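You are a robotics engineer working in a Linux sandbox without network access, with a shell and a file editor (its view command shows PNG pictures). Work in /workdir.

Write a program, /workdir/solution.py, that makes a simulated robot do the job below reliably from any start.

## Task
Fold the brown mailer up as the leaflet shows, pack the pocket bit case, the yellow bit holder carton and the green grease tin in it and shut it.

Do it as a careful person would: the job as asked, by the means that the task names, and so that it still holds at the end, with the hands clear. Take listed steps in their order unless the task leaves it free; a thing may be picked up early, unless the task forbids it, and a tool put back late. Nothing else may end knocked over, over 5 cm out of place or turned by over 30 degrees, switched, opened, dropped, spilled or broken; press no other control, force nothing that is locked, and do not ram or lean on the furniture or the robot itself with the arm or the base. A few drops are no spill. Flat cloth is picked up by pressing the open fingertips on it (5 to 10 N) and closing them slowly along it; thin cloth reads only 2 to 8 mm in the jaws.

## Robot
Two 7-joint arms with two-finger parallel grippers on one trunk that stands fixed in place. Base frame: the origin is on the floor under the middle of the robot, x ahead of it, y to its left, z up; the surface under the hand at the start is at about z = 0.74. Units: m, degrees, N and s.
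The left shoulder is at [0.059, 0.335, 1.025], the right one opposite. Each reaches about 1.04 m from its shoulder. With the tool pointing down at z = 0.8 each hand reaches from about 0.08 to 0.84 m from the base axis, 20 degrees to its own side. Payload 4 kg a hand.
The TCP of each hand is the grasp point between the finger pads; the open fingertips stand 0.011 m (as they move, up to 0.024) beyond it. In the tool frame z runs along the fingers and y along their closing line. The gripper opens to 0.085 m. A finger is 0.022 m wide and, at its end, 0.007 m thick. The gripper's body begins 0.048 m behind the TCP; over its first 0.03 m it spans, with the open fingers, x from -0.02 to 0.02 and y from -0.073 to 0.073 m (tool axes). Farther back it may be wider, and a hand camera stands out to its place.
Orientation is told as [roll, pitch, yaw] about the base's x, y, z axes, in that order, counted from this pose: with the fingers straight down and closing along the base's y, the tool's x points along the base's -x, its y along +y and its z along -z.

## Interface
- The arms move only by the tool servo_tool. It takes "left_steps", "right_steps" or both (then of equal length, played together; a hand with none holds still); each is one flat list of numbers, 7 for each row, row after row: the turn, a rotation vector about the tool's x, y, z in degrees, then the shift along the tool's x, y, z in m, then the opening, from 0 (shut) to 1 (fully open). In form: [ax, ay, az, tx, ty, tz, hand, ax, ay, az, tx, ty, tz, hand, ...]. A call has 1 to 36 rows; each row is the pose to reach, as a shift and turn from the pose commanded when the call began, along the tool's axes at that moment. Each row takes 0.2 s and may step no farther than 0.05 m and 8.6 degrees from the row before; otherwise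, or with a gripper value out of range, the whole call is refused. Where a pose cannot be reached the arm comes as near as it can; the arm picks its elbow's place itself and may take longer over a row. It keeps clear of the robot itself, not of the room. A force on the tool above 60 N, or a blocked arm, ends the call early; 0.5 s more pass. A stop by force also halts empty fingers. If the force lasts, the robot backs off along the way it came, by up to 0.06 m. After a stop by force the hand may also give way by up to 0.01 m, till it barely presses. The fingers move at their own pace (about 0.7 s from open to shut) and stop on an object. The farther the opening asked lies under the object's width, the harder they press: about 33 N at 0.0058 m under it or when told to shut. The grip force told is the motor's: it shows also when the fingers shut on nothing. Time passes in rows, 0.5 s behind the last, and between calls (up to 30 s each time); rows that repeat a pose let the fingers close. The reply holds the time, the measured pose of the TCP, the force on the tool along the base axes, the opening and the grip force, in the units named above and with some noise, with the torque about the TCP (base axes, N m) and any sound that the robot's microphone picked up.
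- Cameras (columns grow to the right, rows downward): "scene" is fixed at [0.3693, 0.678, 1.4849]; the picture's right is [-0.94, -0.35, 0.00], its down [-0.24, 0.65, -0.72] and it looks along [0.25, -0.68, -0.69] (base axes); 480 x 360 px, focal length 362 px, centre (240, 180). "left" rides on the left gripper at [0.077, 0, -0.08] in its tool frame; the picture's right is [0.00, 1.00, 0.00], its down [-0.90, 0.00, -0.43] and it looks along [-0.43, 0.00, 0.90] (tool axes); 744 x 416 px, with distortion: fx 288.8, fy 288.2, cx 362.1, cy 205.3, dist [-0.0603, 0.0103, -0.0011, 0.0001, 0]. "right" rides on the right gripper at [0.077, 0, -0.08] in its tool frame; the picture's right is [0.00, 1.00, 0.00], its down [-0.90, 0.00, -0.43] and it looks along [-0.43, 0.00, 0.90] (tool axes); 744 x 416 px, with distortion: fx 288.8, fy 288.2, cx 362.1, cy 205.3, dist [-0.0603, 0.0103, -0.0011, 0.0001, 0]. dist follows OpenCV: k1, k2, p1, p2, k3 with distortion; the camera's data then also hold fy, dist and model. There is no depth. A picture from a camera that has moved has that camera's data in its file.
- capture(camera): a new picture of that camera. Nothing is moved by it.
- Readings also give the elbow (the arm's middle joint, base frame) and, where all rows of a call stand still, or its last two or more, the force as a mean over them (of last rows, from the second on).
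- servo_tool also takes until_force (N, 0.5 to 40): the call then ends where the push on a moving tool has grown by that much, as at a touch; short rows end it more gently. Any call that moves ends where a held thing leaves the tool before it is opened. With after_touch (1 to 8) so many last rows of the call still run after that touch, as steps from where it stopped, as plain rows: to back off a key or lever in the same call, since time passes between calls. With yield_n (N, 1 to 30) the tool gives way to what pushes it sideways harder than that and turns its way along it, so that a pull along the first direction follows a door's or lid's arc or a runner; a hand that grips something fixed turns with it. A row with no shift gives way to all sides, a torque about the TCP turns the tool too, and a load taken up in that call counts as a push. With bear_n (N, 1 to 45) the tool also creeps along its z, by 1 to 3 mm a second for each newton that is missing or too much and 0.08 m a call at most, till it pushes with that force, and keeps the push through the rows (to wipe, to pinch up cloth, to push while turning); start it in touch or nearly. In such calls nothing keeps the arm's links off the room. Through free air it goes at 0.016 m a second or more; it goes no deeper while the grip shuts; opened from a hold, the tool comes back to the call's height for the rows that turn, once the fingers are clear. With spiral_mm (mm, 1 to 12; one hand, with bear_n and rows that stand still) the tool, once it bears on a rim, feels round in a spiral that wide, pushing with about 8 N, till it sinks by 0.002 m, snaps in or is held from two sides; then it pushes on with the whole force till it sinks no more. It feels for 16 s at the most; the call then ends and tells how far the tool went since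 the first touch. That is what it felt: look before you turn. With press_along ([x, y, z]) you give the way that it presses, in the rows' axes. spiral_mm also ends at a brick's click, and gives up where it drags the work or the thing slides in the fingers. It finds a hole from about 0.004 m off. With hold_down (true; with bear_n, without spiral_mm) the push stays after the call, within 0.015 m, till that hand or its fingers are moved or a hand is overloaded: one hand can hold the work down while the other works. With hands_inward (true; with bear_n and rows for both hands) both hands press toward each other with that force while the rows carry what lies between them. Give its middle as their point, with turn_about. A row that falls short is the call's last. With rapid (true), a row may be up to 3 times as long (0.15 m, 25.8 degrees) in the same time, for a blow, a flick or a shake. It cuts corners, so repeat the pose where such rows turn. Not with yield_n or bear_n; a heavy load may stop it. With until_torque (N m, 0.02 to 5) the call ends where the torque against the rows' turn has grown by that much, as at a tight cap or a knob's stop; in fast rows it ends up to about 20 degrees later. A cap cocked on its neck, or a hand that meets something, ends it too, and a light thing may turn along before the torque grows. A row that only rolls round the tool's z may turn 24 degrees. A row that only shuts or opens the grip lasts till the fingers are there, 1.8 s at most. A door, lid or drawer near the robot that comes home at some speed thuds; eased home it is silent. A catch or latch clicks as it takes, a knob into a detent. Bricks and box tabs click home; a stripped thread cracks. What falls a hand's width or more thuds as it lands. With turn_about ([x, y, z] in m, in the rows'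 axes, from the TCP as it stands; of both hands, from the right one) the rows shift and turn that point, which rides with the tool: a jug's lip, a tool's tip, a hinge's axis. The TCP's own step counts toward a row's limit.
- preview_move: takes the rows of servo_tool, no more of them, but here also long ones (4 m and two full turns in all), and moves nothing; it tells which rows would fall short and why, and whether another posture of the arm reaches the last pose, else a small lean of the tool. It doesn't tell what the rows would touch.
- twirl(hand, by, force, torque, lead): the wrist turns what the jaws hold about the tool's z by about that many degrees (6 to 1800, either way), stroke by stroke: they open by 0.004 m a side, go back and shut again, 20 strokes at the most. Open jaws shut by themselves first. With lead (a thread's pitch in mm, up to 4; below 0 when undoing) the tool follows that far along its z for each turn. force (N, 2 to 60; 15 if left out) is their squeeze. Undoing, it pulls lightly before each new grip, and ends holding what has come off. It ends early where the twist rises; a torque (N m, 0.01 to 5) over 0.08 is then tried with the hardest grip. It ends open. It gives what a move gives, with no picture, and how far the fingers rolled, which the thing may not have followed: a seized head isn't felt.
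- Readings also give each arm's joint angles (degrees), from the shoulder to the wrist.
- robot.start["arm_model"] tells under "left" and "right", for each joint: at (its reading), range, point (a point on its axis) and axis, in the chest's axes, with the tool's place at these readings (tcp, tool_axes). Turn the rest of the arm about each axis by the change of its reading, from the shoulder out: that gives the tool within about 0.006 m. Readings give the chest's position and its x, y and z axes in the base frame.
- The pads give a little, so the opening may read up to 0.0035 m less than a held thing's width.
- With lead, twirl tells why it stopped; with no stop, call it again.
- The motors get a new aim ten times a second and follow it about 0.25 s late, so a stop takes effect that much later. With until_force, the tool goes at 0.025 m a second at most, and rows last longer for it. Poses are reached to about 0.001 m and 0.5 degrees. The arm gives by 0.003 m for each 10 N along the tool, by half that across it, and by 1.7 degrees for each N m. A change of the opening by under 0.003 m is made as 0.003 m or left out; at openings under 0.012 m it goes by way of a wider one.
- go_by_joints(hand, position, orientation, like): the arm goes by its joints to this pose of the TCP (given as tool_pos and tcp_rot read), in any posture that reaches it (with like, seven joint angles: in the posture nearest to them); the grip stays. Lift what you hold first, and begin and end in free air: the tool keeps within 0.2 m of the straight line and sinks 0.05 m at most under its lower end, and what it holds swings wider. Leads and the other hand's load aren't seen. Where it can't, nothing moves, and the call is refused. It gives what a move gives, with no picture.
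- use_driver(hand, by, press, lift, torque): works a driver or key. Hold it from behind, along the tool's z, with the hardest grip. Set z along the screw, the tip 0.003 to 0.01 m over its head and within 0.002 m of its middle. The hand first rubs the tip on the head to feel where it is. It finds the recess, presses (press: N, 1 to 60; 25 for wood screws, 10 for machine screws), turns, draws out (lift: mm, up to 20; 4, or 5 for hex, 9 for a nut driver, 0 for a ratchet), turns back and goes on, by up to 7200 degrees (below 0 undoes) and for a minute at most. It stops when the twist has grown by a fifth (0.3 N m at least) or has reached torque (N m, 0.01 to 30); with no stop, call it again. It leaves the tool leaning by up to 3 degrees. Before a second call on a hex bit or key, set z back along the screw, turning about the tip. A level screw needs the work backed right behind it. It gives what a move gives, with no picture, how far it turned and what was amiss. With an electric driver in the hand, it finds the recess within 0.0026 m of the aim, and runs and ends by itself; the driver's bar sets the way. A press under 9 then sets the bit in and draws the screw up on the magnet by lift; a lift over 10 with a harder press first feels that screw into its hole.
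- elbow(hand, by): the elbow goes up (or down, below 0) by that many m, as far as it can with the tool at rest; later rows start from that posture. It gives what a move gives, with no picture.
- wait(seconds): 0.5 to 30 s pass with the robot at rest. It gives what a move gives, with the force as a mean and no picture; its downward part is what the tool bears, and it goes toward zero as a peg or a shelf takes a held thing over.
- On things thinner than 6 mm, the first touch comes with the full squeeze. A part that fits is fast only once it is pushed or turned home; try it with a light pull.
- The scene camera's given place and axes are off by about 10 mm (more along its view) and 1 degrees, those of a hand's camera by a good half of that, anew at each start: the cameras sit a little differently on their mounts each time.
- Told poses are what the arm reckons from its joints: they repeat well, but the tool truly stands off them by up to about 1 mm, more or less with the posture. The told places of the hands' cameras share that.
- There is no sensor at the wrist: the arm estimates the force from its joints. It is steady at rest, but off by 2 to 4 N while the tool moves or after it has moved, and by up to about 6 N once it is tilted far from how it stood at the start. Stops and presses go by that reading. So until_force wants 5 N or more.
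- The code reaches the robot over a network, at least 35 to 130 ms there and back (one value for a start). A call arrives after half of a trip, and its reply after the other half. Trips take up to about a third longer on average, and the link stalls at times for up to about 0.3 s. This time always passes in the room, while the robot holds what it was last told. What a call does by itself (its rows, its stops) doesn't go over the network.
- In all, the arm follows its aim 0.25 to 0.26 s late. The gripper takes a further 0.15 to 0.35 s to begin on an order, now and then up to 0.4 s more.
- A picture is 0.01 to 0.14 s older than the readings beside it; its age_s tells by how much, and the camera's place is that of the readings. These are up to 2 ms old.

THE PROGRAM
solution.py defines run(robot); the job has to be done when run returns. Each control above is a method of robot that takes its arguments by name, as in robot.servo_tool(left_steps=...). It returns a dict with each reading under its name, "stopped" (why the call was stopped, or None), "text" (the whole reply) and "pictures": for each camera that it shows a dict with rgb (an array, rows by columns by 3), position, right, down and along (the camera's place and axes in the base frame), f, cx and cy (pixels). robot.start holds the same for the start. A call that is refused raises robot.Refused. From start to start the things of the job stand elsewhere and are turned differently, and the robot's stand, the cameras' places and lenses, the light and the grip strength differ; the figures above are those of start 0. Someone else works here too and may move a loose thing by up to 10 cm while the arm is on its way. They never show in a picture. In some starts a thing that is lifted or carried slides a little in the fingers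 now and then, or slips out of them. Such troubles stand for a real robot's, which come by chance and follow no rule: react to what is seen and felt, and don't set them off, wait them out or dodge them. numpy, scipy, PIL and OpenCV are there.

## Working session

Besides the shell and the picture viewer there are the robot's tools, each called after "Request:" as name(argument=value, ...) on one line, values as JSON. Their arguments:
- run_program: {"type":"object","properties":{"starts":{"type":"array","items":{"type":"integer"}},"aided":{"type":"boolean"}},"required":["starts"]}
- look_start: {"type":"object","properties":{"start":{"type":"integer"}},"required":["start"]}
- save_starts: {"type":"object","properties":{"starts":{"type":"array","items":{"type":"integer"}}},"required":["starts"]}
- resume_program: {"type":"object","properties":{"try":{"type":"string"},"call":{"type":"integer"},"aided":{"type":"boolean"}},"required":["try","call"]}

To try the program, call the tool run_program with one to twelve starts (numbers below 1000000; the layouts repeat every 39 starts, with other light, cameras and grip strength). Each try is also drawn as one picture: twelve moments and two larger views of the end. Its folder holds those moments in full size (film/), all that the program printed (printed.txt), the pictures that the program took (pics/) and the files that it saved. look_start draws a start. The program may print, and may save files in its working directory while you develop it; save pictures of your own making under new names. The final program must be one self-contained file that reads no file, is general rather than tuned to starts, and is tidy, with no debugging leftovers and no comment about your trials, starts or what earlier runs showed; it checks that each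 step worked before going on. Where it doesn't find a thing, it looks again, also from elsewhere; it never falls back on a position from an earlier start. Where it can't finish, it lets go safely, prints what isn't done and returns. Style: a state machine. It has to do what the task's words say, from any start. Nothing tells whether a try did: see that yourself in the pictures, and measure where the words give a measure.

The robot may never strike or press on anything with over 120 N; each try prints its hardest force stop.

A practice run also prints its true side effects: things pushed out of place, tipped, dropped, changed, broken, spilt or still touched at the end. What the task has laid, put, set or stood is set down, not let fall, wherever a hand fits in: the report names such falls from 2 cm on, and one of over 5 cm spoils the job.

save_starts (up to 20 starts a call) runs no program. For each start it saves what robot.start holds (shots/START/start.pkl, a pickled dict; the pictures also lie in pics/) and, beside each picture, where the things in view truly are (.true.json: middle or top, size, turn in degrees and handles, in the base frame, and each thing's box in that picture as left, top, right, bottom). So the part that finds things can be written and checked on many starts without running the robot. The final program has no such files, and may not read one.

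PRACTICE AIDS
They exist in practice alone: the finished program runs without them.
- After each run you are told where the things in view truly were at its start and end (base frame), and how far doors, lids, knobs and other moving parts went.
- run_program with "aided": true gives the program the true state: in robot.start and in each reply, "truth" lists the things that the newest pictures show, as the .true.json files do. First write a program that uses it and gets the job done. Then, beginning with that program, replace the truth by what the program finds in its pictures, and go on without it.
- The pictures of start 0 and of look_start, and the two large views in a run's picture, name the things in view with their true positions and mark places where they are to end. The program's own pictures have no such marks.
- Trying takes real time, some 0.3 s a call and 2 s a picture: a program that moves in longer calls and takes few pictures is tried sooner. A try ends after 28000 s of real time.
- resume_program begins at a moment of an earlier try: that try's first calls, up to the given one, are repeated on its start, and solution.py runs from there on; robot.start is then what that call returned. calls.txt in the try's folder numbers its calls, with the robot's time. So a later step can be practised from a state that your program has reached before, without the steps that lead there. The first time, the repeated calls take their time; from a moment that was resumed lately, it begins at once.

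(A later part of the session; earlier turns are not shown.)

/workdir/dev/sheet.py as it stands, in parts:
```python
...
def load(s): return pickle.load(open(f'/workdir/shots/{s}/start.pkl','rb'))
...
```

View /workdir/view/scene_0.png

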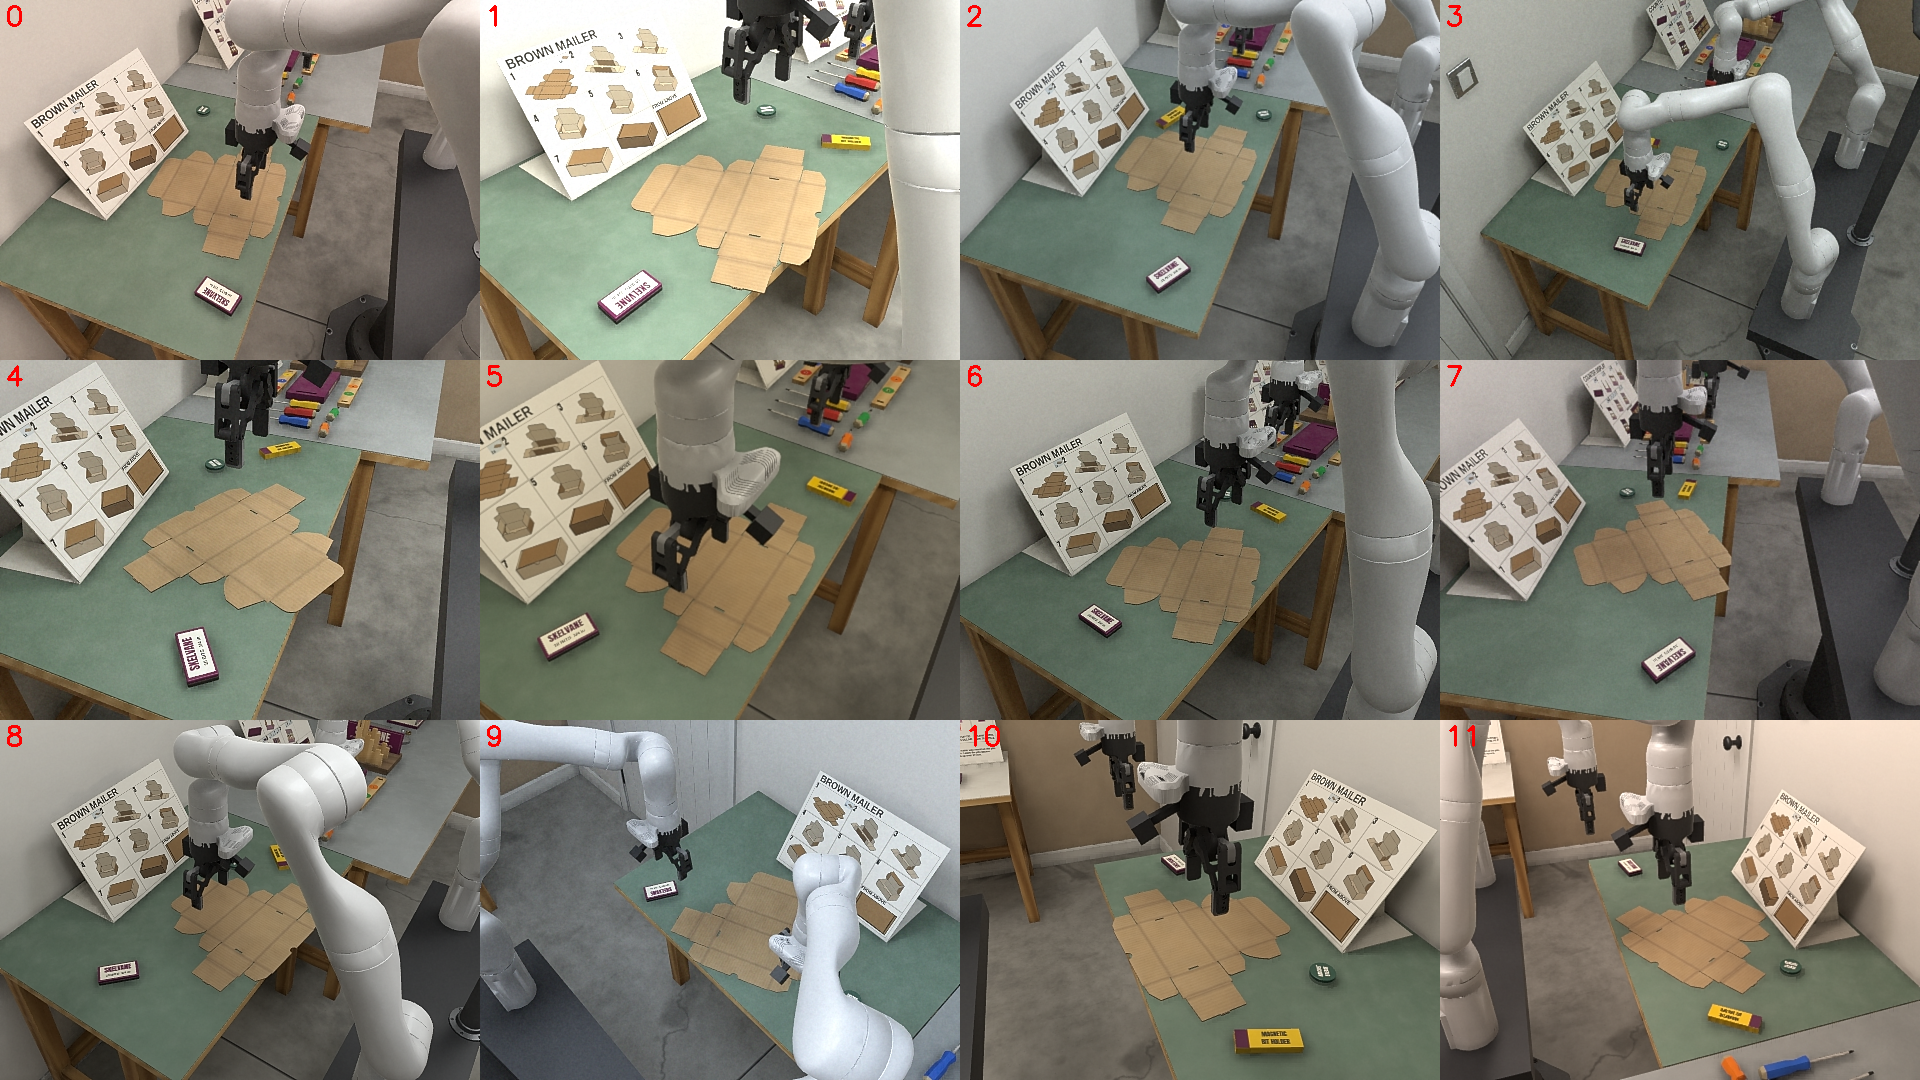

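View /workdir/view/scene_12.png

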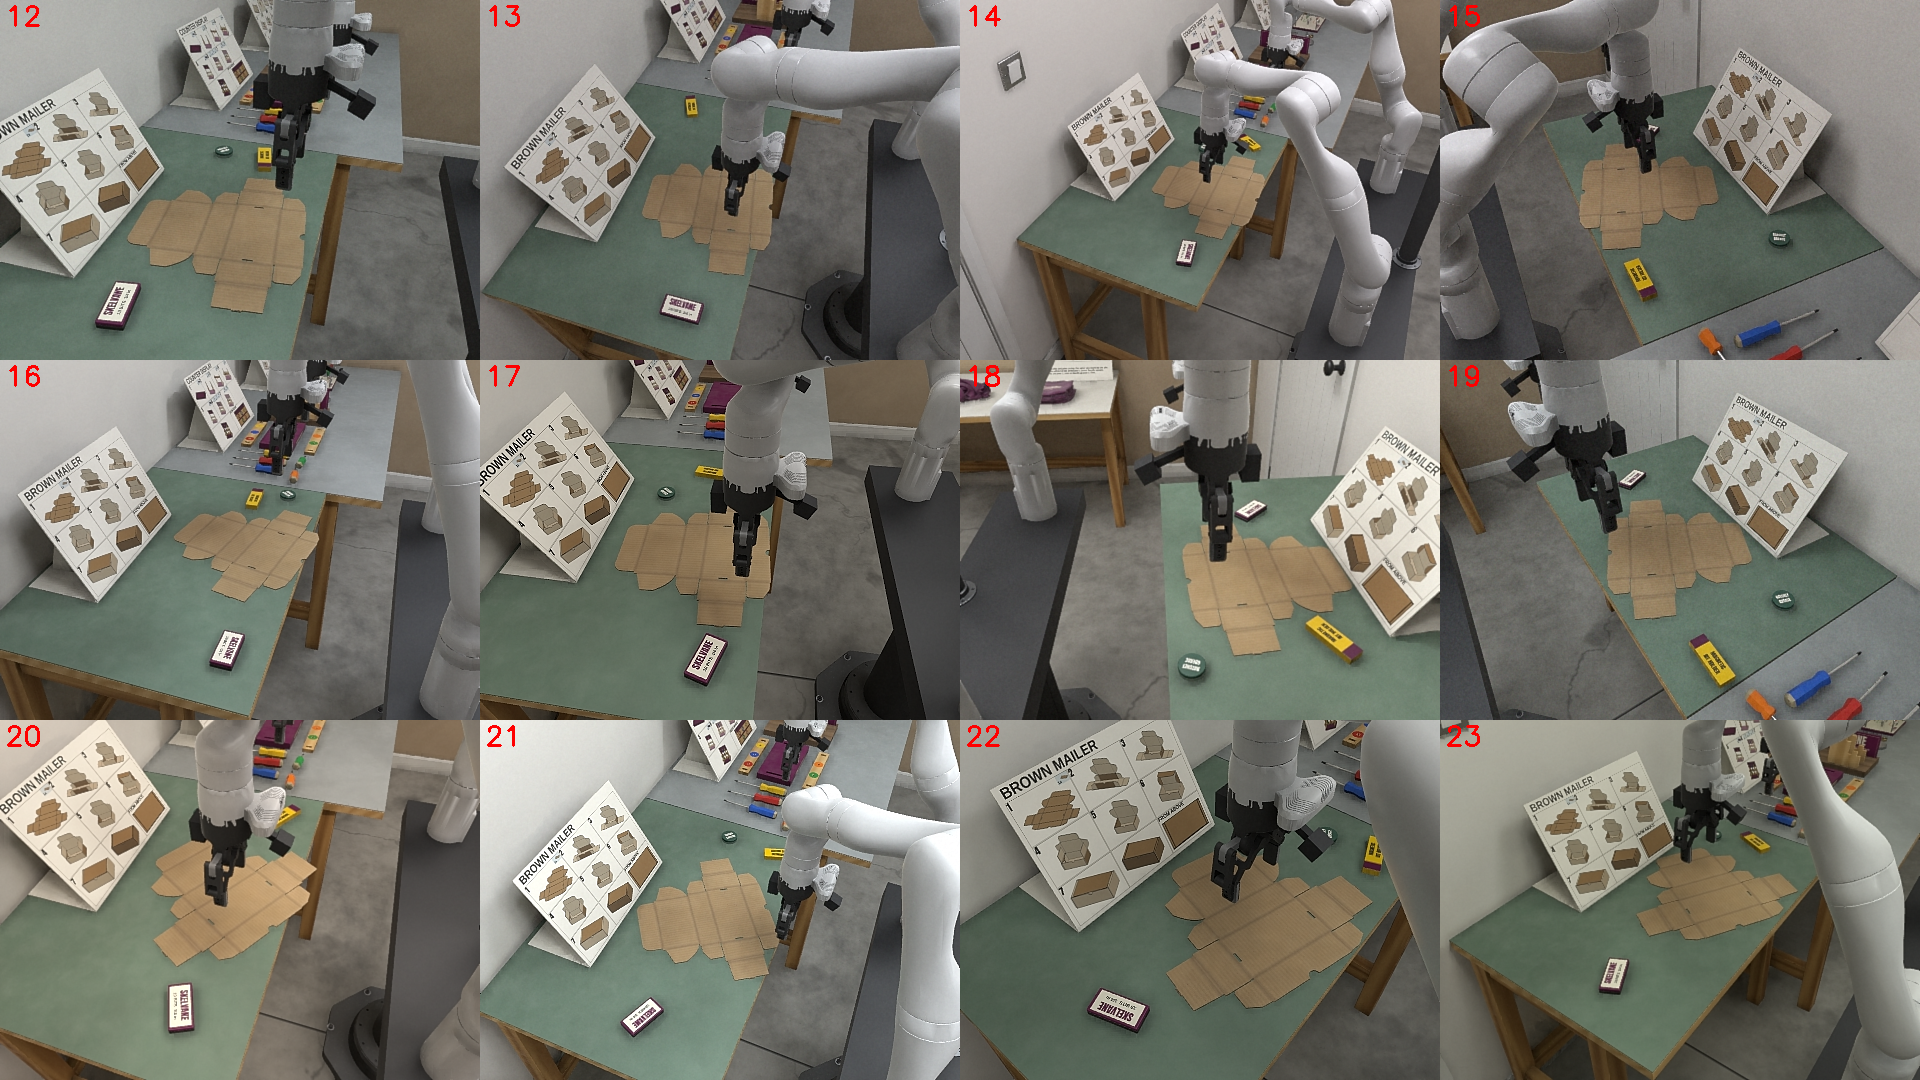

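View /workdir/view/scene_24.png

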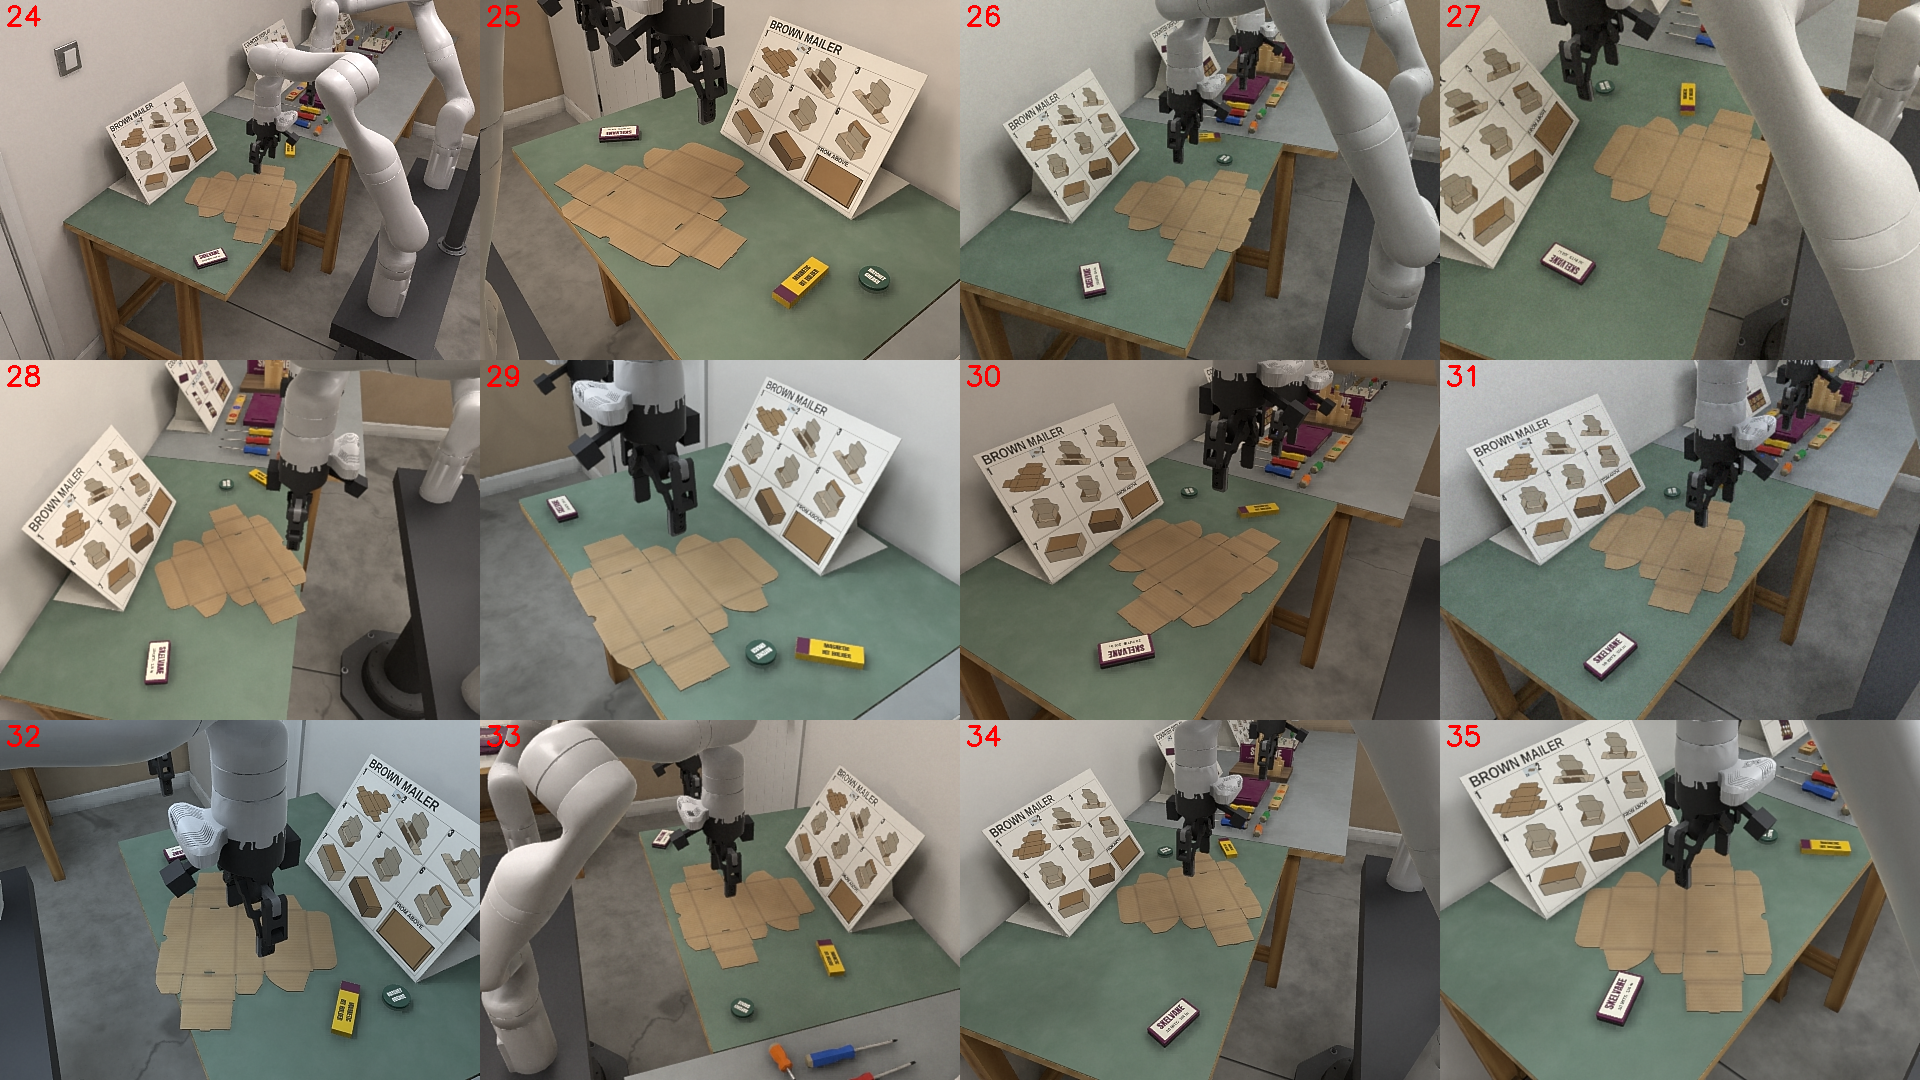

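```bash
cd /workdir; python3 - <<'E'
import json,glob,pickle
for s in [0,2,4]:
    th={}
    for f in glob.glob(f'/workdir/shots/{s}/pics/*.true.json'):
        for t in json.load(open(f))['things']: th[t['name']]=t
    for n,t in th.items():
        t.pop('box',None)
        print(t)
    print()
for s in range(39):
    d=pickle.load(open(f'shots/{s}/start.pkl','rb'))
    print(s,d['left_tool_pos'],d['left_tcp_rot'],d['right_tool_pos'],d['chest position'],d['pictures']['scene']['position'].round(2),d['pictures']['left']['f'],d['left_width'])
E
```

```text
{'name': 'brown mailer', 'centre': [0.589, 0.017, 0.741], 'size': [0.196, 0.103, 0.003], 'yaw': -85.0, 'tilt': 0, 'foot_top_z': [0.74, 0.743]}
{'name': 'pocket bit case', 'centre': [0.532, 0.337, 0.748], 'size': [0.096, 0.048, 0.017], 'yaw': -11.0, 'tilt': 0, 'foot_top_z': [0.74, 0.757]}
{'name': 'brown mailer inside', 'top': [0.593, 0.018, 0.743], 'size': [0.152, 0.076], 'yaw': -85.0}
{'name': 'yellow bit holder carton', 'centre': [0.712, -0.355, 0.748], 'size': [0.11, 0.036, 0.016], 'yaw': 133.0, 'tilt': 0, 'foot_top_z': [0.74, 0.756]}
{'name': 'green grease tin', 'centre': [0.851, -0.303, 0.748], 'size': [0.051, 0.051, 0.016], 'yaw': -95.0, 'tilt': 0, 'foot_top_z': [0.74, 0.756]}
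{'name': 'brown mailer left inner wall', 'centre': [0.572, 0.208, 0.741], 'handles': [[0.57, 0.229, 0.741]], 'moves': 'turns', 'axis': [1.0, 0.09, 0.0], 'pivot': [0.574, 0.18, 0.741], 'now': -0.0, 'shut_open': [90.0, 0.0]}
{'name': 'brown mailer left front ear', 'centre': [0.5, 0.127, 0.741], 'handles': [[0.502, 0.144, 0.741]], 'moves': 'turns', 'axis': [1.0, 0.09, 0.0], 'pivot': [0.5, 0.104, 0.741], 'now': -0.0, 'shut_open': [90.0, 0.0]}
{'name': 'brown mailer left wall top', 'centre': [0.575, 0.176, 0.741], 'moves': 'turns', 'axis': [1.0, 0.09, 0.0], 'pivot': [0.575, 0.173, 0.741], 'now': -0.0, 'shut_open': [90.0, 0.0]}
{'name': 'brown mailer left outer wall', 'centre': [0.578, 0.144, 0.741], 'moves': 'turns', 'axis': [1.0, 0.09, 0.0], 'pivot': [0.58, 0.115, 0.741], 'now': -0.0, 'shut_open': [90.0, 0.0]}
{'name': 'brown mailer left back ear', 'centre': [0.657, 0.141, 0.741], 'handles': [[0.652, 0.158, 0.741]], 'moves': 'turns', 'axis': [1.0, 0.09, 0.0], 'pivot': [0.662, 0.119, 0.741], 'now': 0.0, 'shut_open': [90.0, 0.0]}
{'name': 'brown mailer front wall', 'centre': [0.509, 0.01, 0.741], 'moves': 'turns', 'axis': [-0.09, 1.0, 0.0], 'pivot': [0.538, 0.013, 0.741], 'now': 0.0, 'shut_open': [90.0, 0.0]}
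{'name': 'brown mailer right inner wall', 'centre': [0.607, -0.173, 0.741], 'handles': [[0.609, -0.194, 0.741]], 'moves': 'turns', 'axis': [-1.0, -0.09, 0.0], 'pivot': [0.604, -0.145, 0.741], 'now': -0.0, 'shut_open': [90.0, 0.0]}
{'name': 'orange stubby screwdriver', 'centre': [0.579, -0.505, 0.753], 'size': [0.029, 0.025, 0.096], 'yaw': 7.0, 'tilt': 90, 'foot_top_z': [0.74, 0.765]}
{'name': 'brown mailer right wall top', 'centre': [0.604, -0.142, 0.741], 'moves': 'turns', 'axis': [-1.0, -0.09, 0.0], 'pivot': [0.604, -0.138, 0.741], 'now': -0.0, 'shut_open': [90.0, 0.0]}
{'name': 'brown mailer right front ear', 'centre': [0.521, -0.107, 0.741], 'handles': [[0.527, -0.123, 0.741]], 'moves': 'turns', 'axis': [-1.0, -0.09, 0.0], 'pivot': [0.517, -0.085, 0.741], 'now': -0.0, 'shut_open': [90.0, 0.0]}
{'name': 'brown mailer back wall', 'centre': [0.67, 0.025, 0.741], 'moves': 'turns', 'axis': [0.09, -1.0, 0.0], 'pivot': [0.641, 0.022, 0.741], 'now': -0.0, 'shut_open': [90.0, 0.0]}

{'name': 'brown mailer', 'centre': [0.545, 0.002, 0.741], 'size': [0.196, 0.103, 0.003], 'yaw': -91.0, 'tilt': 0, 'foot_top_z': [0.74, 0.743]}
{'name': 'pocket bit case', 'centre': [0.517, 0.359, 0.748], 'size': [0.096, 0.048, 0.017], 'yaw': -120.0, 'tilt': 0, 'foot_top_z': [0.74, 0.757]}
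{'name': 'brown mailer inside', 'top': [0.549, 0.002, 0.743], 'size': [0.152, 0.076], 'yaw': -91.0}
{'name': 'yellow bit holder carton', 'centre': [0.738, -0.197, 0.748], 'size': [0.11, 0.036, 0.016], 'yaw': -112.0, 'tilt': 0, 'foot_top_z': [0.74, 0.756]}
{'name': 'green grease tin', 'centre': [0.467, -0.307, 0.748], 'size': [0.051, 0.051, 0.016], 'yaw': -146.0, 'tilt': 0, 'foot_top_z': [0.74, 0.756]}
{'name': 'brown mailer left wall top', 'centre': [0.55, 0.161, 0.741], 'moves': 'turns', 'axis': [1.0, -0.03, 0.0], 'pivot': [0.549, 0.158, 0.741], 'now': -0.0, 'shut_open': [90.0, 0.0]}
{'name': 'brown mailer left outer wall', 'centre': [0.549, 0.129, 0.741], 'moves': 'turns', 'axis': [1.0, -0.03, 0.0], 'pivot': [0.548, 0.1, 0.741], 'now': -0.0, 'shut_open': [90.0, 0.0]}
{'name': 'brown mailer left inner wall', 'centre': [0.55, 0.193, 0.741], 'handles': [[0.551, 0.214, 0.741]], 'moves': 'turns', 'axis': [1.0, -0.03, 0.0], 'pivot': [0.55, 0.165, 0.741], 'now': -0.0, 'shut_open': [90.0, 0.0]}
{'name': 'brown mailer right inner wall', 'centre': [0.541, -0.19, 0.741], 'handles': [[0.54, -0.21, 0.741]], 'moves': 'turns', 'axis': [-1.0, 0.03, 0.0], 'pivot': [0.541, -0.161, 0.741], 'now': -0.0, 'shut_open': [90.0, 0.0]}
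{'name': 'brown mailer left front ear', 'centre': [0.469, 0.121, 0.741], 'handles': [[0.474, 0.138, 0.741]], 'moves': 'turns', 'axis': [1.0, -0.03, 0.0], 'pivot': [0.467, 0.099, 0.741], 'now': -0.0, 'shut_open': [90.0, 0.0]}
{'name': 'brown mailer right wall top', 'centre': [0.541, -0.158, 0.741], 'moves': 'turns', 'axis': [-1.0, 0.03, 0.0], 'pivot': [0.541, -0.155, 0.741], 'now': -0.0, 'shut_open': [90.0, 0.0]}
{'name': 'brown mailer left back ear', 'centre': [0.628, 0.117, 0.741], 'handles': [[0.624, 0.134, 0.741]], 'moves': 'turns', 'axis': [1.0, -0.03, 0.0], 'pivot': [0.629, 0.094, 0.741], 'now': 0.0, 'shut_open': [90.0, 0.0]}
{'name': 'orange stubby screwdriver', 'centre': [0.529, -0.505, 0.753], 'size': [0.029, 0.025, 0.096], 'yaw': 7.0, 'tilt': 90, 'foot_top_z': [0.74, 0.765]}
{'name': 'brown mailer right outer wall', 'centre': [0.542, -0.126, 0.741], 'moves': 'turns', 'axis': [-1.0, 0.03, 0.0], 'pivot': [0.543, -0.097, 0.741], 'now': -0.0, 'shut_open': [90.0, 0.0]}
{'name': 'brown mailer front wall', 'centre': [0.465, 0.004, 0.741], 'moves': 'turns', 'axis': [0.03, 1.0, 0.0], 'pivot': [0.494, 0.003, 0.741], 'now': 0.0, 'shut_open': [90.0, 0.0]}
{'name': 'blue screwdriver', 'centre': [0.67, -0.515, 0.753], 'size': [0.029, 0.025, 0.2], 'yaw': 88.0, 'tilt': 90, 'foot_top_z': [0.74, 0.765]}

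{'name': 'brown mailer', 'centre': [0.613, 0.048, 0.741], 'size': [0.196, 0.103, 0.003], 'yaw': 66.0, 'tilt': 0, 'foot_top_z': [0.74, 0.743]}
{'name': 'pocket bit case', 'centre': [0.52, 0.367, 0.748], 'size': [0.096, 0.048, 0.017], 'yaw': -51.0, 'tilt': 0, 'foot_top_z': [0.74, 0.757]}
{'name': 'brown mailer inside', 'top': [0.609, 0.05, 0.743], 'size': [0.152, 0.076], 'yaw': 66.0}
{'name': 'yellow bit holder carton', 'centre': [0.609, -0.33, 0.748], 'size': [0.11, 0.036, 0.016], 'yaw': -135.0, 'tilt': 0, 'foot_top_z': [0.74, 0.756]}
{'name': 'green grease tin', 'centre': [0.738, -0.187, 0.748], 'size': [0.051, 0.051, 0.016], 'yaw': 145.0, 'tilt': 0, 'foot_top_z': [0.74, 0.756]}
{'name': 'brown mailer left inner wall', 'centre': [0.535, -0.127, 0.741], 'handles': [[0.527, -0.146, 0.741]], 'moves': 'turns', 'axis': [-0.91, 0.4, 0.0], 'pivot': [0.547, -0.101, 0.741], 'now': -0.0, 'shut_open': [90.0, 0.0]}
{'name': 'brown mailer right lid wing', 'centre': [0.51, 0.212, 0.741], 'handles': [[0.509, 0.234, 0.741]], 'moves': 'turns', 'axis': [0.91, -0.4, 0.0], 'pivot': [0.504, 0.192, 0.741], 'now': 0.0, 'shut_open': [90.0, 0.0]}
{'name': 'brown mailer left wall top', 'centre': [0.548, -0.098, 0.741], 'moves': 'turns', 'axis': [-0.91, 0.4, 0.0], 'pivot': [0.549, -0.095, 0.741], 'now': -0.0, 'shut_open': [90.0, 0.0]}
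{'name': 'brown mailer right back ear', 'centre': [0.588, 0.187, 0.741], 'handles': [[0.598, 0.201, 0.741]], 'moves': 'turns', 'axis': [0.91, -0.4, 0.0], 'pivot': [0.577, 0.168, 0.741], 'now': 0.0, 'shut_open': [90.0, 0.0]}
{'name': 'brown mailer left outer wall', 'centre': [0.561, -0.069, 0.741], 'moves': 'turns', 'axis': [-0.91, 0.4, 0.0], 'pivot': [0.573, -0.042, 0.741], 'now': -0.0, 'shut_open': [90.0, 0.0]}
{'name': 'brown mailer tuck flap', 'centre': [0.398, 0.143, 0.741], 'handles': [[0.382, 0.15, 0.741]], 'moves': 'turns', 'axis': [0.4, 0.91, 0.0], 'pivot': [0.421, 0.133, 0.741], 'now': -0.0, 'shut_open': [90.0, 0.0]}
{'name': 'brown mailer lid', 'centre': [0.467, 0.113, 0.741], 'moves': 'turns', 'axis': [0.4, 0.91, 0.0], 'pivot': [0.513, 0.092, 0.741], 'now': -0.0, 'shut_open': [90.0, 0.0]}
{'name': 'brown mailer left front ear', 'centre': [0.637, -0.091, 0.741], 'handles': [[0.627, -0.105, 0.741]], 'moves': 'turns', 'axis': [-0.91, 0.4, 0.0], 'pivot': [0.649, -0.072, 0.741], 'now': -0.0, 'shut_open': [90.0, 0.0]}
{'name': 'brown mailer left back ear', 'centre': [0.493, -0.027, 0.741], 'handles': [[0.489, -0.044, 0.741]], 'moves': 'turns', 'axis': [-0.91, 0.4, 0.0], 'pivot': [0.5, -0.006, 0.741], 'now': 0.0, 'shut_open': [90.0, 0.0]}
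{'name': 'orange stubby screwdriver', 'centre': [0.529, -0.505, 0.753], 'size': [0.029, 0.025, 0.096], 'yaw': 7.0, 'tilt': 90, 'foot_top_z': [0.74, 0.765]}
{'name': 'brown mailer back wall', 'centre': [0.539, 0.081, 0.741], 'moves': 'turns', 'axis': [0.4, 0.91, 0.0], 'pivot': [0.566, 0.069, 0.741], 'now': -0.0, 'shut_open': [90.0, 0.0]}

0 [0.5084, 0.1935, 0.9855] [-0.1, 0.0, 0.1] [0.5021, -0.3002, 1.0144] [-0.0, 0.0, 1.0248] [0.37 0.68 1.48] 288.8 0.0853
1 [0.4514, 0.0904, 1.0736] [0.0, -0.1, -0.1] [0.4725, -0.2687, 1.0122] [-0.0001, -0.0001, 1.0247] [0.09 0.59 1.37] 288.8 0.0852
2 [0.519, 0.1606, 1.0059] [0.0, 0.1, 0.1] [0.5449, -0.3104, 0.9855] [-0.0002, -0.0001, 1.0248] [0.22 0.96 1.7 ] 288.8 0.0851
3 [0.5469, 0.348, 1.0082] [0.0, 0.0, 0.0] [0.5159, -0.171, 0.9814] [0.0, -0.0001, 1.0249] [0.06 1.1  2.05] 288.8 0.085
4 [0.4775, 0.259, 1.0663] [-0.1, 0.0, 0.2] [0.4824, -0.2502, 1.0321] [0.0, 0.0001, 1.0247] [0.3  0.75 1.33] 288.8 0.0852
5 [0.4892, 0.2378, 1.0419] [-0.1, 0.0, 0.0] [0.5224, -0.2543, 0.9758] [-0.0, 0.0, 1.0247] [0.27 0.55 1.49] 288.8 0.0852
6 [0.4238, 0.1791, 1.0625] [0.0, 0.0, 0.0] [0.5006, -0.2115, 1.0397] [-0.0001, -0.0001, 1.0247] [0.02 0.85 1.57] 288.8 0.0852
7 [0.5227, 0.1496, 1.0187] [0.0, 0.0, 0.1] [0.4681, -0.2763, 1.0194] [-0.0001, 0.0001, 1.0249] [0.39 0.77 1.36] 288.8 0.0852
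8 [0.5038, 0.2039, 1.0154] [0.0, 0.0, 0.1] [0.4758, -0.2634, 1.0193] [-0.0001, 0.0, 1.0247] [0.07 0.81 1.68] 288.8 0.0852
9 [0.4979, 0.216, 0.987] [0.0, 0.1, 0.1] [0.502, -0.2088, 0.9904] [0.0001, -0.0001, 1.025] [ 0.04 -0.47  1.89] 288.8 0.0852
10 [0.5278, 0.3625, 0.9825] [0.0, 0.0, 0.0] [0.5269, -0.1319, 1.0253] [0.0003, -0.0, 1.0249] [ 0.33 -0.56  1.32] 288.8 0.0852
11 [0.3748, 0.0311, 1.0186] [0.0, 0.0, 0.0] [0.4549, -0.4315, 1.0821] [0.0001, 0.0001, 1.0248] [ 0.23 -1.15  1.51] 288.8 0.0851
12 [0.4907, 0.2339, 1.0327] [0.0, -0.1, 0.1] [0.4929, -0.2285, 0.9873] [0.0002, 0.0001, 1.0249] [0.41 0.74 1.31] 288.8 0.085
13 [0.511, 0.1844, 0.9846] [0.0, 0.0, 0.0] [0.482, -0.251, 1.054] [-0.0001, -0.0, 1.0249] [0.42 0.64 1.58] 288.8 0.0853
14 [0.5148, 0.1755, 1.0293] [0.0, 0.0, 0.1] [0.5049, -0.3568, 1.037] [-0.0003, 0.0002, 1.0249] [0.12 1.18 1.87] 288.8 0.0851
15 [0.5366, 0.0862, 1.013] [0.1, -0.1, 0.0] [0.4448, -0.3119, 1.0408] [-0.0, 0.0, 1.0247] [ 0.18 -1.08  1.64] 288.8 0.0851
16 [0.4517, 0.0856, 1.0783] [0.0, 0.0, 0.0] [0.4638, -0.2817, 1.0581] [0.0001, -0.0, 1.0248] [0.24 1.04 1.52] 288.8 0.0851
17 [0.496, 0.2223, 0.9788] [-0.1, -0.1, 0.0] [0.5001, -0.2134, 0.9822] [0.0001, 0.0002, 1.0247] [0.46 0.68 1.42] 288.8 0.0851
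18 [0.5229, 0.1476, 1.0189] [0.0, 0.1, 0.0] [0.4803, -0.2551, 1.0526] [-0.0001, 0.0001, 1.0249] [ 0.43 -0.71  1.38] 288.8 0.0851
19 [0.4994, 0.2149, 1.0477] [0.0, -0.1, 0.0] [0.4296, -0.1637, 1.0814] [0.0, 0.0002, 1.0248] [ 0.3  -0.59  1.42] 288.8 0.0852
20 [0.4822, 0.2513, 0.994] [0.0, 0.0, 0.0] [0.5057, -0.1999, 1.0376] [-0.0001, -0.0001, 1.0247] [0.33 0.68 1.46] 288.8 0.0853
21 [0.3757, -0.0011, 0.9788] [-0.1, 0.0, 0.1] [0.5332, -0.5311, 1.0009] [-0.0, -0.0001, 1.0247] [0.28 0.68 1.8 ] 288.8 0.0853
22 [0.5298, 0.1215, 1.0159] [0.0, 0.0, 0.1] [0.4731, -0.2677, 1.0765] [0.0, -0.0, 1.0247] [0.29 0.51 1.49] 288.8 0.085
23 [0.5247, 0.1418, 1.0233] [0.0, 0.0, 0.0] [0.5571, -0.2873, 0.9842] [-0.0001, -0.0001, 1.0249] [0.05 0.87 1.58] 288.8 0.0853
24 [0.4763, 0.262, 1.0303] [0.0, -0.1, 0.0] [0.5092, -0.1913, 1.0321] [-0.0, -0.0001, 1.0248] [-0.04  1.31  1.81] 288.8 0.0851
25 [0.4458, 0.1106, 1.0429] [0.0, 0.1, 0.0] [0.4175, -0.1936, 1.0765] [0.0001, -0.0, 1.0246] [ 0.08 -0.7   1.4 ] 288.8 0.085
26 [0.5094, 0.1875, 1.0166] [0.0, 0.0, 0.1] [0.4911, -0.2332, 1.0218] [-0.0001, 0.0002, 1.0249] [0.17 1.05 1.53] 288.8 0.0853
27 [0.5384, 0.0693, 1.0812] [0.0, 0.1, 0.0] [0.4685, -0.2765, 1.0768] [0.0001, -0.0002, 1.0248] [0.25 0.56 1.51] 288.8 0.0852
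28 [0.4872, 0.2409, 1.0717] [-0.1, -0.1, 0.0] [0.516, -0.1721, 1.0262] [-0.0, -0.0001, 1.0248] [0.48 0.69 1.49] 288.8 0.0851
29 [0.5319, 0.1084, 0.9916] [0.0, 0.0, 0.0] [0.4537, -0.299, 1.0449] [0.0001, 0.0001, 1.0248] [ 0.2  -0.79  1.38] 288.8 0.0853
30 [0.4528, 0.0781, 1.0679] [0.0, 0.0, -0.1] [0.5031, -0.279, 0.9796] [-0.0001, -0.0001, 1.0247] [0.2  0.6  1.34] 288.8 0.0851
31 [0.4752, 0.2636, 1.002] [0.0, 0.0, 0.0] [0.5118, -0.182, 0.9994] [0.0001, -0.0001, 1.0247] [0.21 0.78 1.39] 288.8 0.0853
32 [0.4976, 0.2195, 1.0342] [0.0, -0.1, 0.0] [0.4859, -0.2437, 1.0761] [0.0001, -0.0001, 1.0247] [ 0.33 -0.6   1.48] 288.8 0.0851
33 [0.5193, 0.1598, 0.9903] [0.0, 0.0, 0.2] [0.4756, -0.2622, 1.0445] [0.0002, -0.0002, 1.0248] [ 0.25 -1.    1.6 ] 288.8 0.0852
34 [0.5317, 0.1117, 0.9808] [0.0, 0.0, 0.0] [0.49, -0.3292, 1.0185] [-0.0, 0.0, 1.0247] [0.3  0.71 1.37] 288.8 0.0851
35 [0.5194, 0.1621, 0.9891] [0.0, -0.2, 0.0] [0.4889, -0.2376, 1.0153] [0.0, 0.0, 1.0248] [0.23 0.57 1.4 ] 288.8 0.0853
36 [0.5112, 0.1849, 0.9799] [0.0, -0.1, 0.1] [0.5042, -0.2021, 0.9816] [-0.0001, 0.0, 1.0247] [-0.1   1.21  1.69] 288.8 0.0853
37 [0.4497, 0.0953, 1.0559] [0.0, 0.1, 0.1] [0.4693, -0.2744, 1.0746] [0.0, -0.0, 1.0248] [0.35 0.47 1.65] 288.8 0.0853
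38 [0.5242, 0.1437, 0.9908] [0.0, 0.0, 0.1] [0.4945, -0.2251, 0.9764] [-0.0, -0.0001, 1.0247] [0.28 1.01 1.54] 288.8 0.0851
```

```bash
cd /workdir; cat > dev/base.py <<'E'
import numpy as np, cv2, json, pickle, time
from scipy.spatial.transform import Rotation as Rot, Slerp
R0 = np.diag([-1.0, 1.0, -1.0])
def rpy2R(rpy): return Rot.from_euler('xyz', rpy, degrees=True).as_matrix() @ R0
def R2rpy(R): return Rot.from_matrix(R @ R0).as_euler('xyz', degrees=True)
class Ctl:
    def __init__(s, robot):
        s.r = robot; s.last = robot.start
        s.cmd = {h: s.meas(h) for h in ('left', 'right')}
        s.g = {h: min(1.0, robot.start[h + '_width'] / 0.085) for h in ('left', 'right')}
    def meas(s, h): return np.array(s.last[h + '_tool_pos']), rpy2R(s.last[h + '_tcp_rot'])
    def go(s, h, p, R=None, g=None, v=0.04, w=8.0, **kw):
        p0, Ra = s.cmd[h]; p = np.array(p, float)
        if R is None: R = Ra
        if g is not None: s.g[h] = g
        rv = Rot.from_matrix(Ra.T @ R).as_rotvec()
        n = int(max(1, np.ceil(np.linalg.norm(p - p0) / v), np.ceil(np.degrees(np.linalg.norm(rv)) / w)))
        poses = [(p0 + (p - p0) * i / n, Ra @ Rot.from_rotvec(rv * i / n).as_matrix()) for i in range(1, n + 1)]
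        for k in range(0, n, 36):
            pc, Rc = s.cmd[h]; rows = []
            for q, Q in poses[k:k + 36]:
                rows += list(np.degrees(Rot.from_matrix(Rc.T @ Q).as_rotvec())) + list(Rc.T @ (q - pc)) + [s.g[h]]
            s.last = s.r.servo_tool(**{h + '_steps': [float(x) for x in rows]}, **kw)
            s.cmd[h] = poses[k:k + 36][-1]
            if s.last['stopped']:
                s.cmd[h] = s.meas(h); break
        return s.last
E
cat dev/base.py > solution.py; cat >> solution.py <<'E'
def run(robot):
    c = Ctl(robot)
    log = []
    def cap(cam):
        r = robot.capture(camera=cam); log.append(r); return r
    r = c.go('left', [0.62, 0.02, 1.08], rpy2R([0, 25.5, 0]))
    print(r['text']); print(r.keys(), r['pictures'].keys())
    r = cap('left'); print(r['text'])
    for p in ([0.72, 0.02, 0.98],[0.60, 0.02, 0.90],[0.6,0.14,0.83],[0.6,-0.1,0.83],[0.76,0.1,0.84],[0.76,-0.04,0.84]):
        c.go('left', p, rpy2R([0, 25.5, 0])); cap('left')
    c.go('left', [0.7, 0.03, 1.0], rpy2R([0, -25, 0])); cap('left')
    c.go('left', [0.80, 0.10, 0.95], rpy2R([0, -25, 0])); cap('left')
    c.go('left', [0.80, -0.03, 0.95], rpy2R([0, -25, 0])); cap('left')
    c.go('left', [0.5, 0.3, 1.0], rpy2R([0, 0, 0])); cap('scene')
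    pickle.dump(log, open('log.pkl', 'wb'))
E
```

```text
(no output)
```

Request:
run_program(starts=[0], aided=true)

```text
start 0: the program ran to its end; ended at 29 s after 22 calls; force stops 0; side effects: none; picture: runs/003_start0/film.png
truly, at the start (base frame, m): brown mailer middle [0.589, 0.017, 0.741], turned -85.0 degrees; pocket bit case middle [0.532, 0.337, 0.748], turned -11.0 degrees; brown mailer inside top [0.593, 0.018, 0.743], turned -85.0 degrees; yellow bit holder carton middle [0.712, -0.355, 0.748], turned 133.0 degrees; green grease tin middle [0.851, -0.303, 0.748], turned -95.0 degrees; brown mailer left inner wall middle [0.572, 0.208, 0.741], turned to -0.0 degrees (shut 90.0, open 0.0); brown mailer left front ear middle [0.5, 0.127, 0.741], turned to -0.0 degrees (shut 90.0, open 0.0); brown mailer left wall top middle [0.575, 0.176, 0.741], turned to -0.0 degrees (shut 90.0, open 0.0); brown mailer left outer wall middle [0.578, 0.144, 0.741], turned to -0.0 degrees (shut 90.0, open 0.0); brown mailer left back ear middle [0.657, 0.141, 0.741], turned to 0.0 degrees (shut 90.0, open 0.0); brown mailer front wall middle [0.509, 0.01, 0.741], turned to 0.0 degrees (shut 90.0, open 0.0); brown mailer right inner wall middle [0.607, -0.173, 0.741], turned to -0.0 degrees (shut 90.0, open 0.0); orange stubby screwdriver middle [0.579, -0.505, 0.753], turned 7.0 degrees; brown mailer right wall top middle [0.604, -0.142, 0.741], turned to -0.0 degrees (shut 90.0, open 0.0); brown mailer right front ear middle [0.521, -0.107, 0.741], turned to -0.0 degrees (shut 90.0, open 0.0); brown mailer back wall middle [0.67, 0.025, 0.741], turned to -0.0 degrees (shut 90.0, open 0.0)
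truly, at the end (base frame, m): brown mailer middle [0.589, 0.017, 0.741], turned -85.0 degrees; pocket bit case middle [0.532, 0.337, 0.748], turned -11.0 degrees; brown mailer inside top [0.593, 0.018, 0.743], turned -85.0 degrees; yellow bit holder carton middle [0.712, -0.355, 0.748], turned 133.0 degrees; green grease tin middle [0.851, -0.303, 0.748], turned -95.0 degrees; brown mailer right inner wall middle [0.607, -0.173, 0.741], turned to -0.0 degrees (shut 90.0, open 0.0); orange stubby screwdriver middle [0.579, -0.505, 0.753], turned 7.0 degrees; brown mailer right wall top middle [0.604, -0.142, 0.741], turned to -0.0 degrees (shut 90.0, open 0.0); brown mailer right front ear middle [0.521, -0.107, 0.741], turned to -0.0 degrees (shut 90.0, open 0.0); brown mailer right outer wall middle [0.601, -0.11, 0.741], turned to -0.0 degrees (shut 90.0, open 0.0); blue screwdriver middle [0.72, -0.515, 0.753], turned 88.0 degrees; brown mailer right back ear middle [0.679, -0.092, 0.741], turned to 0.0 degrees (shut 90.0, open 0.0); brown mailer left inner wall middle [0.572, 0.208, 0.741], turned to -0.0 degrees (shut 90.0, open 0.0); brown mailer left front ear middle [0.5, 0.127, 0.741], turned to -0.0 degrees (shut 90.0, open 0.0); brown mailer left wall top middle [0.575, 0.176, 0.741], turned to -0.0 degrees (shut 90.0, open 0.0); green stubby screwdriver middle [0.576, -0.625, 0.753], turned -5.0 degrees
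truly, parts that move: brown mailer left inner wall turns from 90 (shut) to 0 (open) degrees: -0 at the start, -0 to -0 on the way, -0 at the end; brown mailer left front ear turns from 90 (shut) to 0 (open) degrees: -0 at the start, -0 to -0 on the way, -0 at the end; brown mailer left wall top turns from 90 (shut) to 0 (open) degrees: -0 at the start, -0 to -0 on the way, -0 at the end; brown mailer left outer wall turns from 90 (shut) to 0 (open) degrees: -0 at the start, -0 to -0 on the way, -0 at the end; brown mailer left back ear turns from 90 (shut) to 0 (open) degrees: 0 at the start, 0 to 0 on the way, 0 at the end; brown mailer front wall turns from 90 (shut) to 0 (open) degrees: 0 at the start, 0 to 0 on the way, 0 at the end; brown mailer right inner wall turns from 90 (shut) to 0 (open) degrees: -0 at the start, -0 to -0 on the way, -0 at the end; brown mailer right wall top turns from 90 (shut) to 0 (open) degrees: -0 at the start, -0 to -0 on the way, -0 at the end
t: 3.4
left_tool_pos: [0.5772, 0.0857, 1.044]
left_tcp_rot: [-0.2, 15.6, -0.2]
left_force: [0.6, 1.3, 0.2]
left_ft_torque: [-0.16, 0.05, 0.03]
left_width: 0.0853
left_finger_force: 0.0
left_joint angles: [20.2, 54.7, -9.6, 22.3, 0.8, 117.3, 153.7]
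left_elbow: [0.3832, 0.217, 1.2691]
left hand out of reach, approached as far as the arm can: row 4 (row 4: joint 6 at its end (1 is at the shoulder); short by 0.011 m and 1.0 degrees)
right_tool_pos: [0.502, -0.3002, 1.0144]
right_tcp_rot: [0.0, -0.1, 0.0]
right_force: [-0.1, 0.3, 0.3]
right_ft_torque: [0.17, 0.04, 0.0]
right_width: 0.0853
right_finger_force: 0.0
right_joint angles: [-33.6, 31.9, -61.0, 86.6, 28.2, 78.1, 150.4]
right_elbow: [0.236, -0.4571, 1.3853]
left joints allow a turn about the tool's z of: [20.0, -330.0]
chest position: [-0.0, 0.0, 1.0248]
chest axes: [[1.0, 0.0, 0.0], [0.0, 1.0, 0.0], [0.0, 0.0, 1.0]]
dict_keys(['stopped', 'text', 't', 'left_tool_pos', 'left_tcp_rot', 'left_force', 'left_ft_torque', 'left_width', 'left_finger_force', 'left_joint angles', 'left_elbow', 'left hand out of reach, approached as far as the arm can', 'right_tool_pos', 'right_tcp_rot', 'right_force', 'right_ft_torque', 'right_width', 'right_finger_force', 'right_joint angles', 'right_elbow', "left joints allow a turn about the tool's z of", 'chest position', 'chest axes', 'truth', 'pictures']) dict_keys([])
taken
```

```bash
cd /workdir; ls -R runs/003_start0; cat runs/003_start0/calls.txt | cut -c1-200
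```

```text
runs/003_start0:
calls.txt
film
film.png
log.pkl
pics
printed.txt
solution.py

runs/003_start0/film:
00_0s.png
01_6s.png
02_6s.png
03_13s.png
04_19s.png
05_19s.png
06_24s.png
07_24s.png
08_29s.png
09_29s.png
10_29s.png
11_29s.png

runs/003_start0/pics:
000_left.json
000_left.png
000_right.json
000_right.png
000_scene.json
000_scene.png
002_left.json
002_left.png
004_left.json
004_left.png
007_left.json
007_left.png
009_left.json
009_left.png
011_left.json
011_left.png
014_left.json
014_left.png
017_left.json
017_left.png
019_left.json
019_left.png
022_left.json
022_left.png
024_left.json
024_left.png
027_scene.json
027_scene.png
1 3.4 s servo_tool
2 3.4 s capture
3 4.2 s servo_tool
4 4.2 s capture
5 5.8 s servo_tool
6 5.8 s capture
7 8.0 s servo_tool
8 8.0 s capture
9 10.5 s servo_tool
10 10.6 s capture
11 12.5 s servo_tool
12 12.6 s capture
13 18.8 s servo_tool
14 18.9 s capture
15 21.8 s servo_tool
16 21.8 s capture
17 23.9 s servo_tool
18 24.0 s capture
19 26.1 s servo_tool
20 26.1 s capture
21 29.1 s servo_tool
22 29.1 s capture
```

View /workdir/runs/003_start0/film.png

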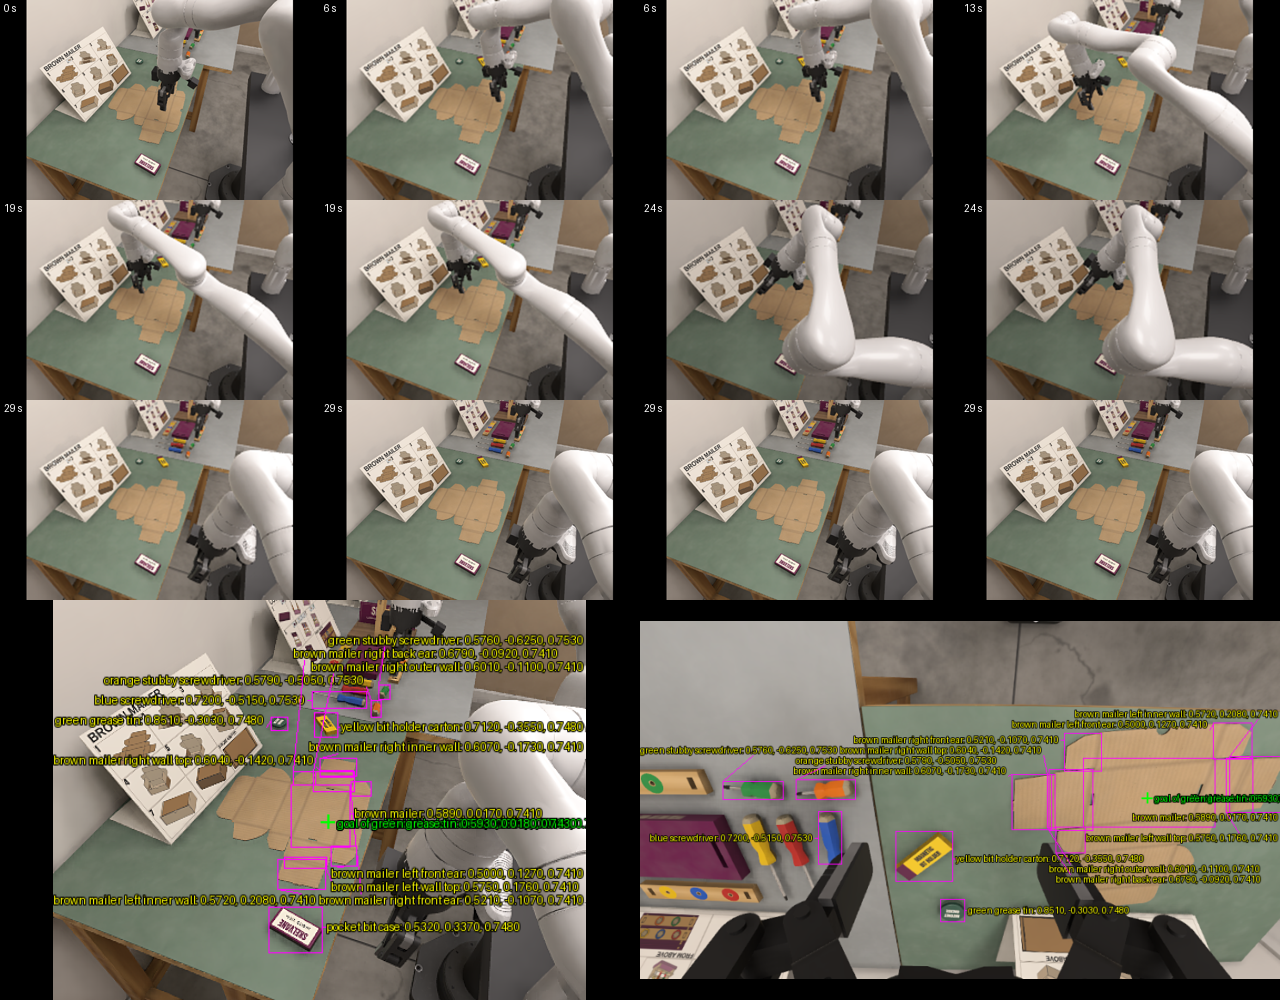

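```bash
cd /workdir; cat > dev/mont.py <<'E'
import sys, cv2, numpy as np
out=sys.argv[1]; cols=int(sys.argv[2]); fs=sys.argv[3:]
ims=[cv2.imread(f) for f in fs]
h=max(i.shape[0] for i in ims); w=max(i.shape[1] for i in ims)
o=[]
for f,i in zip(fs,ims):
    c=np.zeros((h,w,3),np.uint8); c[:i.shape[0],:i.shape[1]]=i
    cv2.putText(c,f.split('/')[-1][:-4],(4,16),0,0.55,(0,255,255),2); o.append(c)
while len(o)%cols: o.append(np.zeros((h,w,3),np.uint8))
cv2.imwrite(out,np.vstack([np.hstack(o[k:k+cols]) for k in range(0,len(o),cols)]))
E
P=runs/003_start0/pics; python3 dev/mont.py view/m.png 2 $P/007_left.png $P/009_left.png $P/017_left.png $P/019_left.png $P/022_left.png $P/024_left.png
```

```text
(no output)
```

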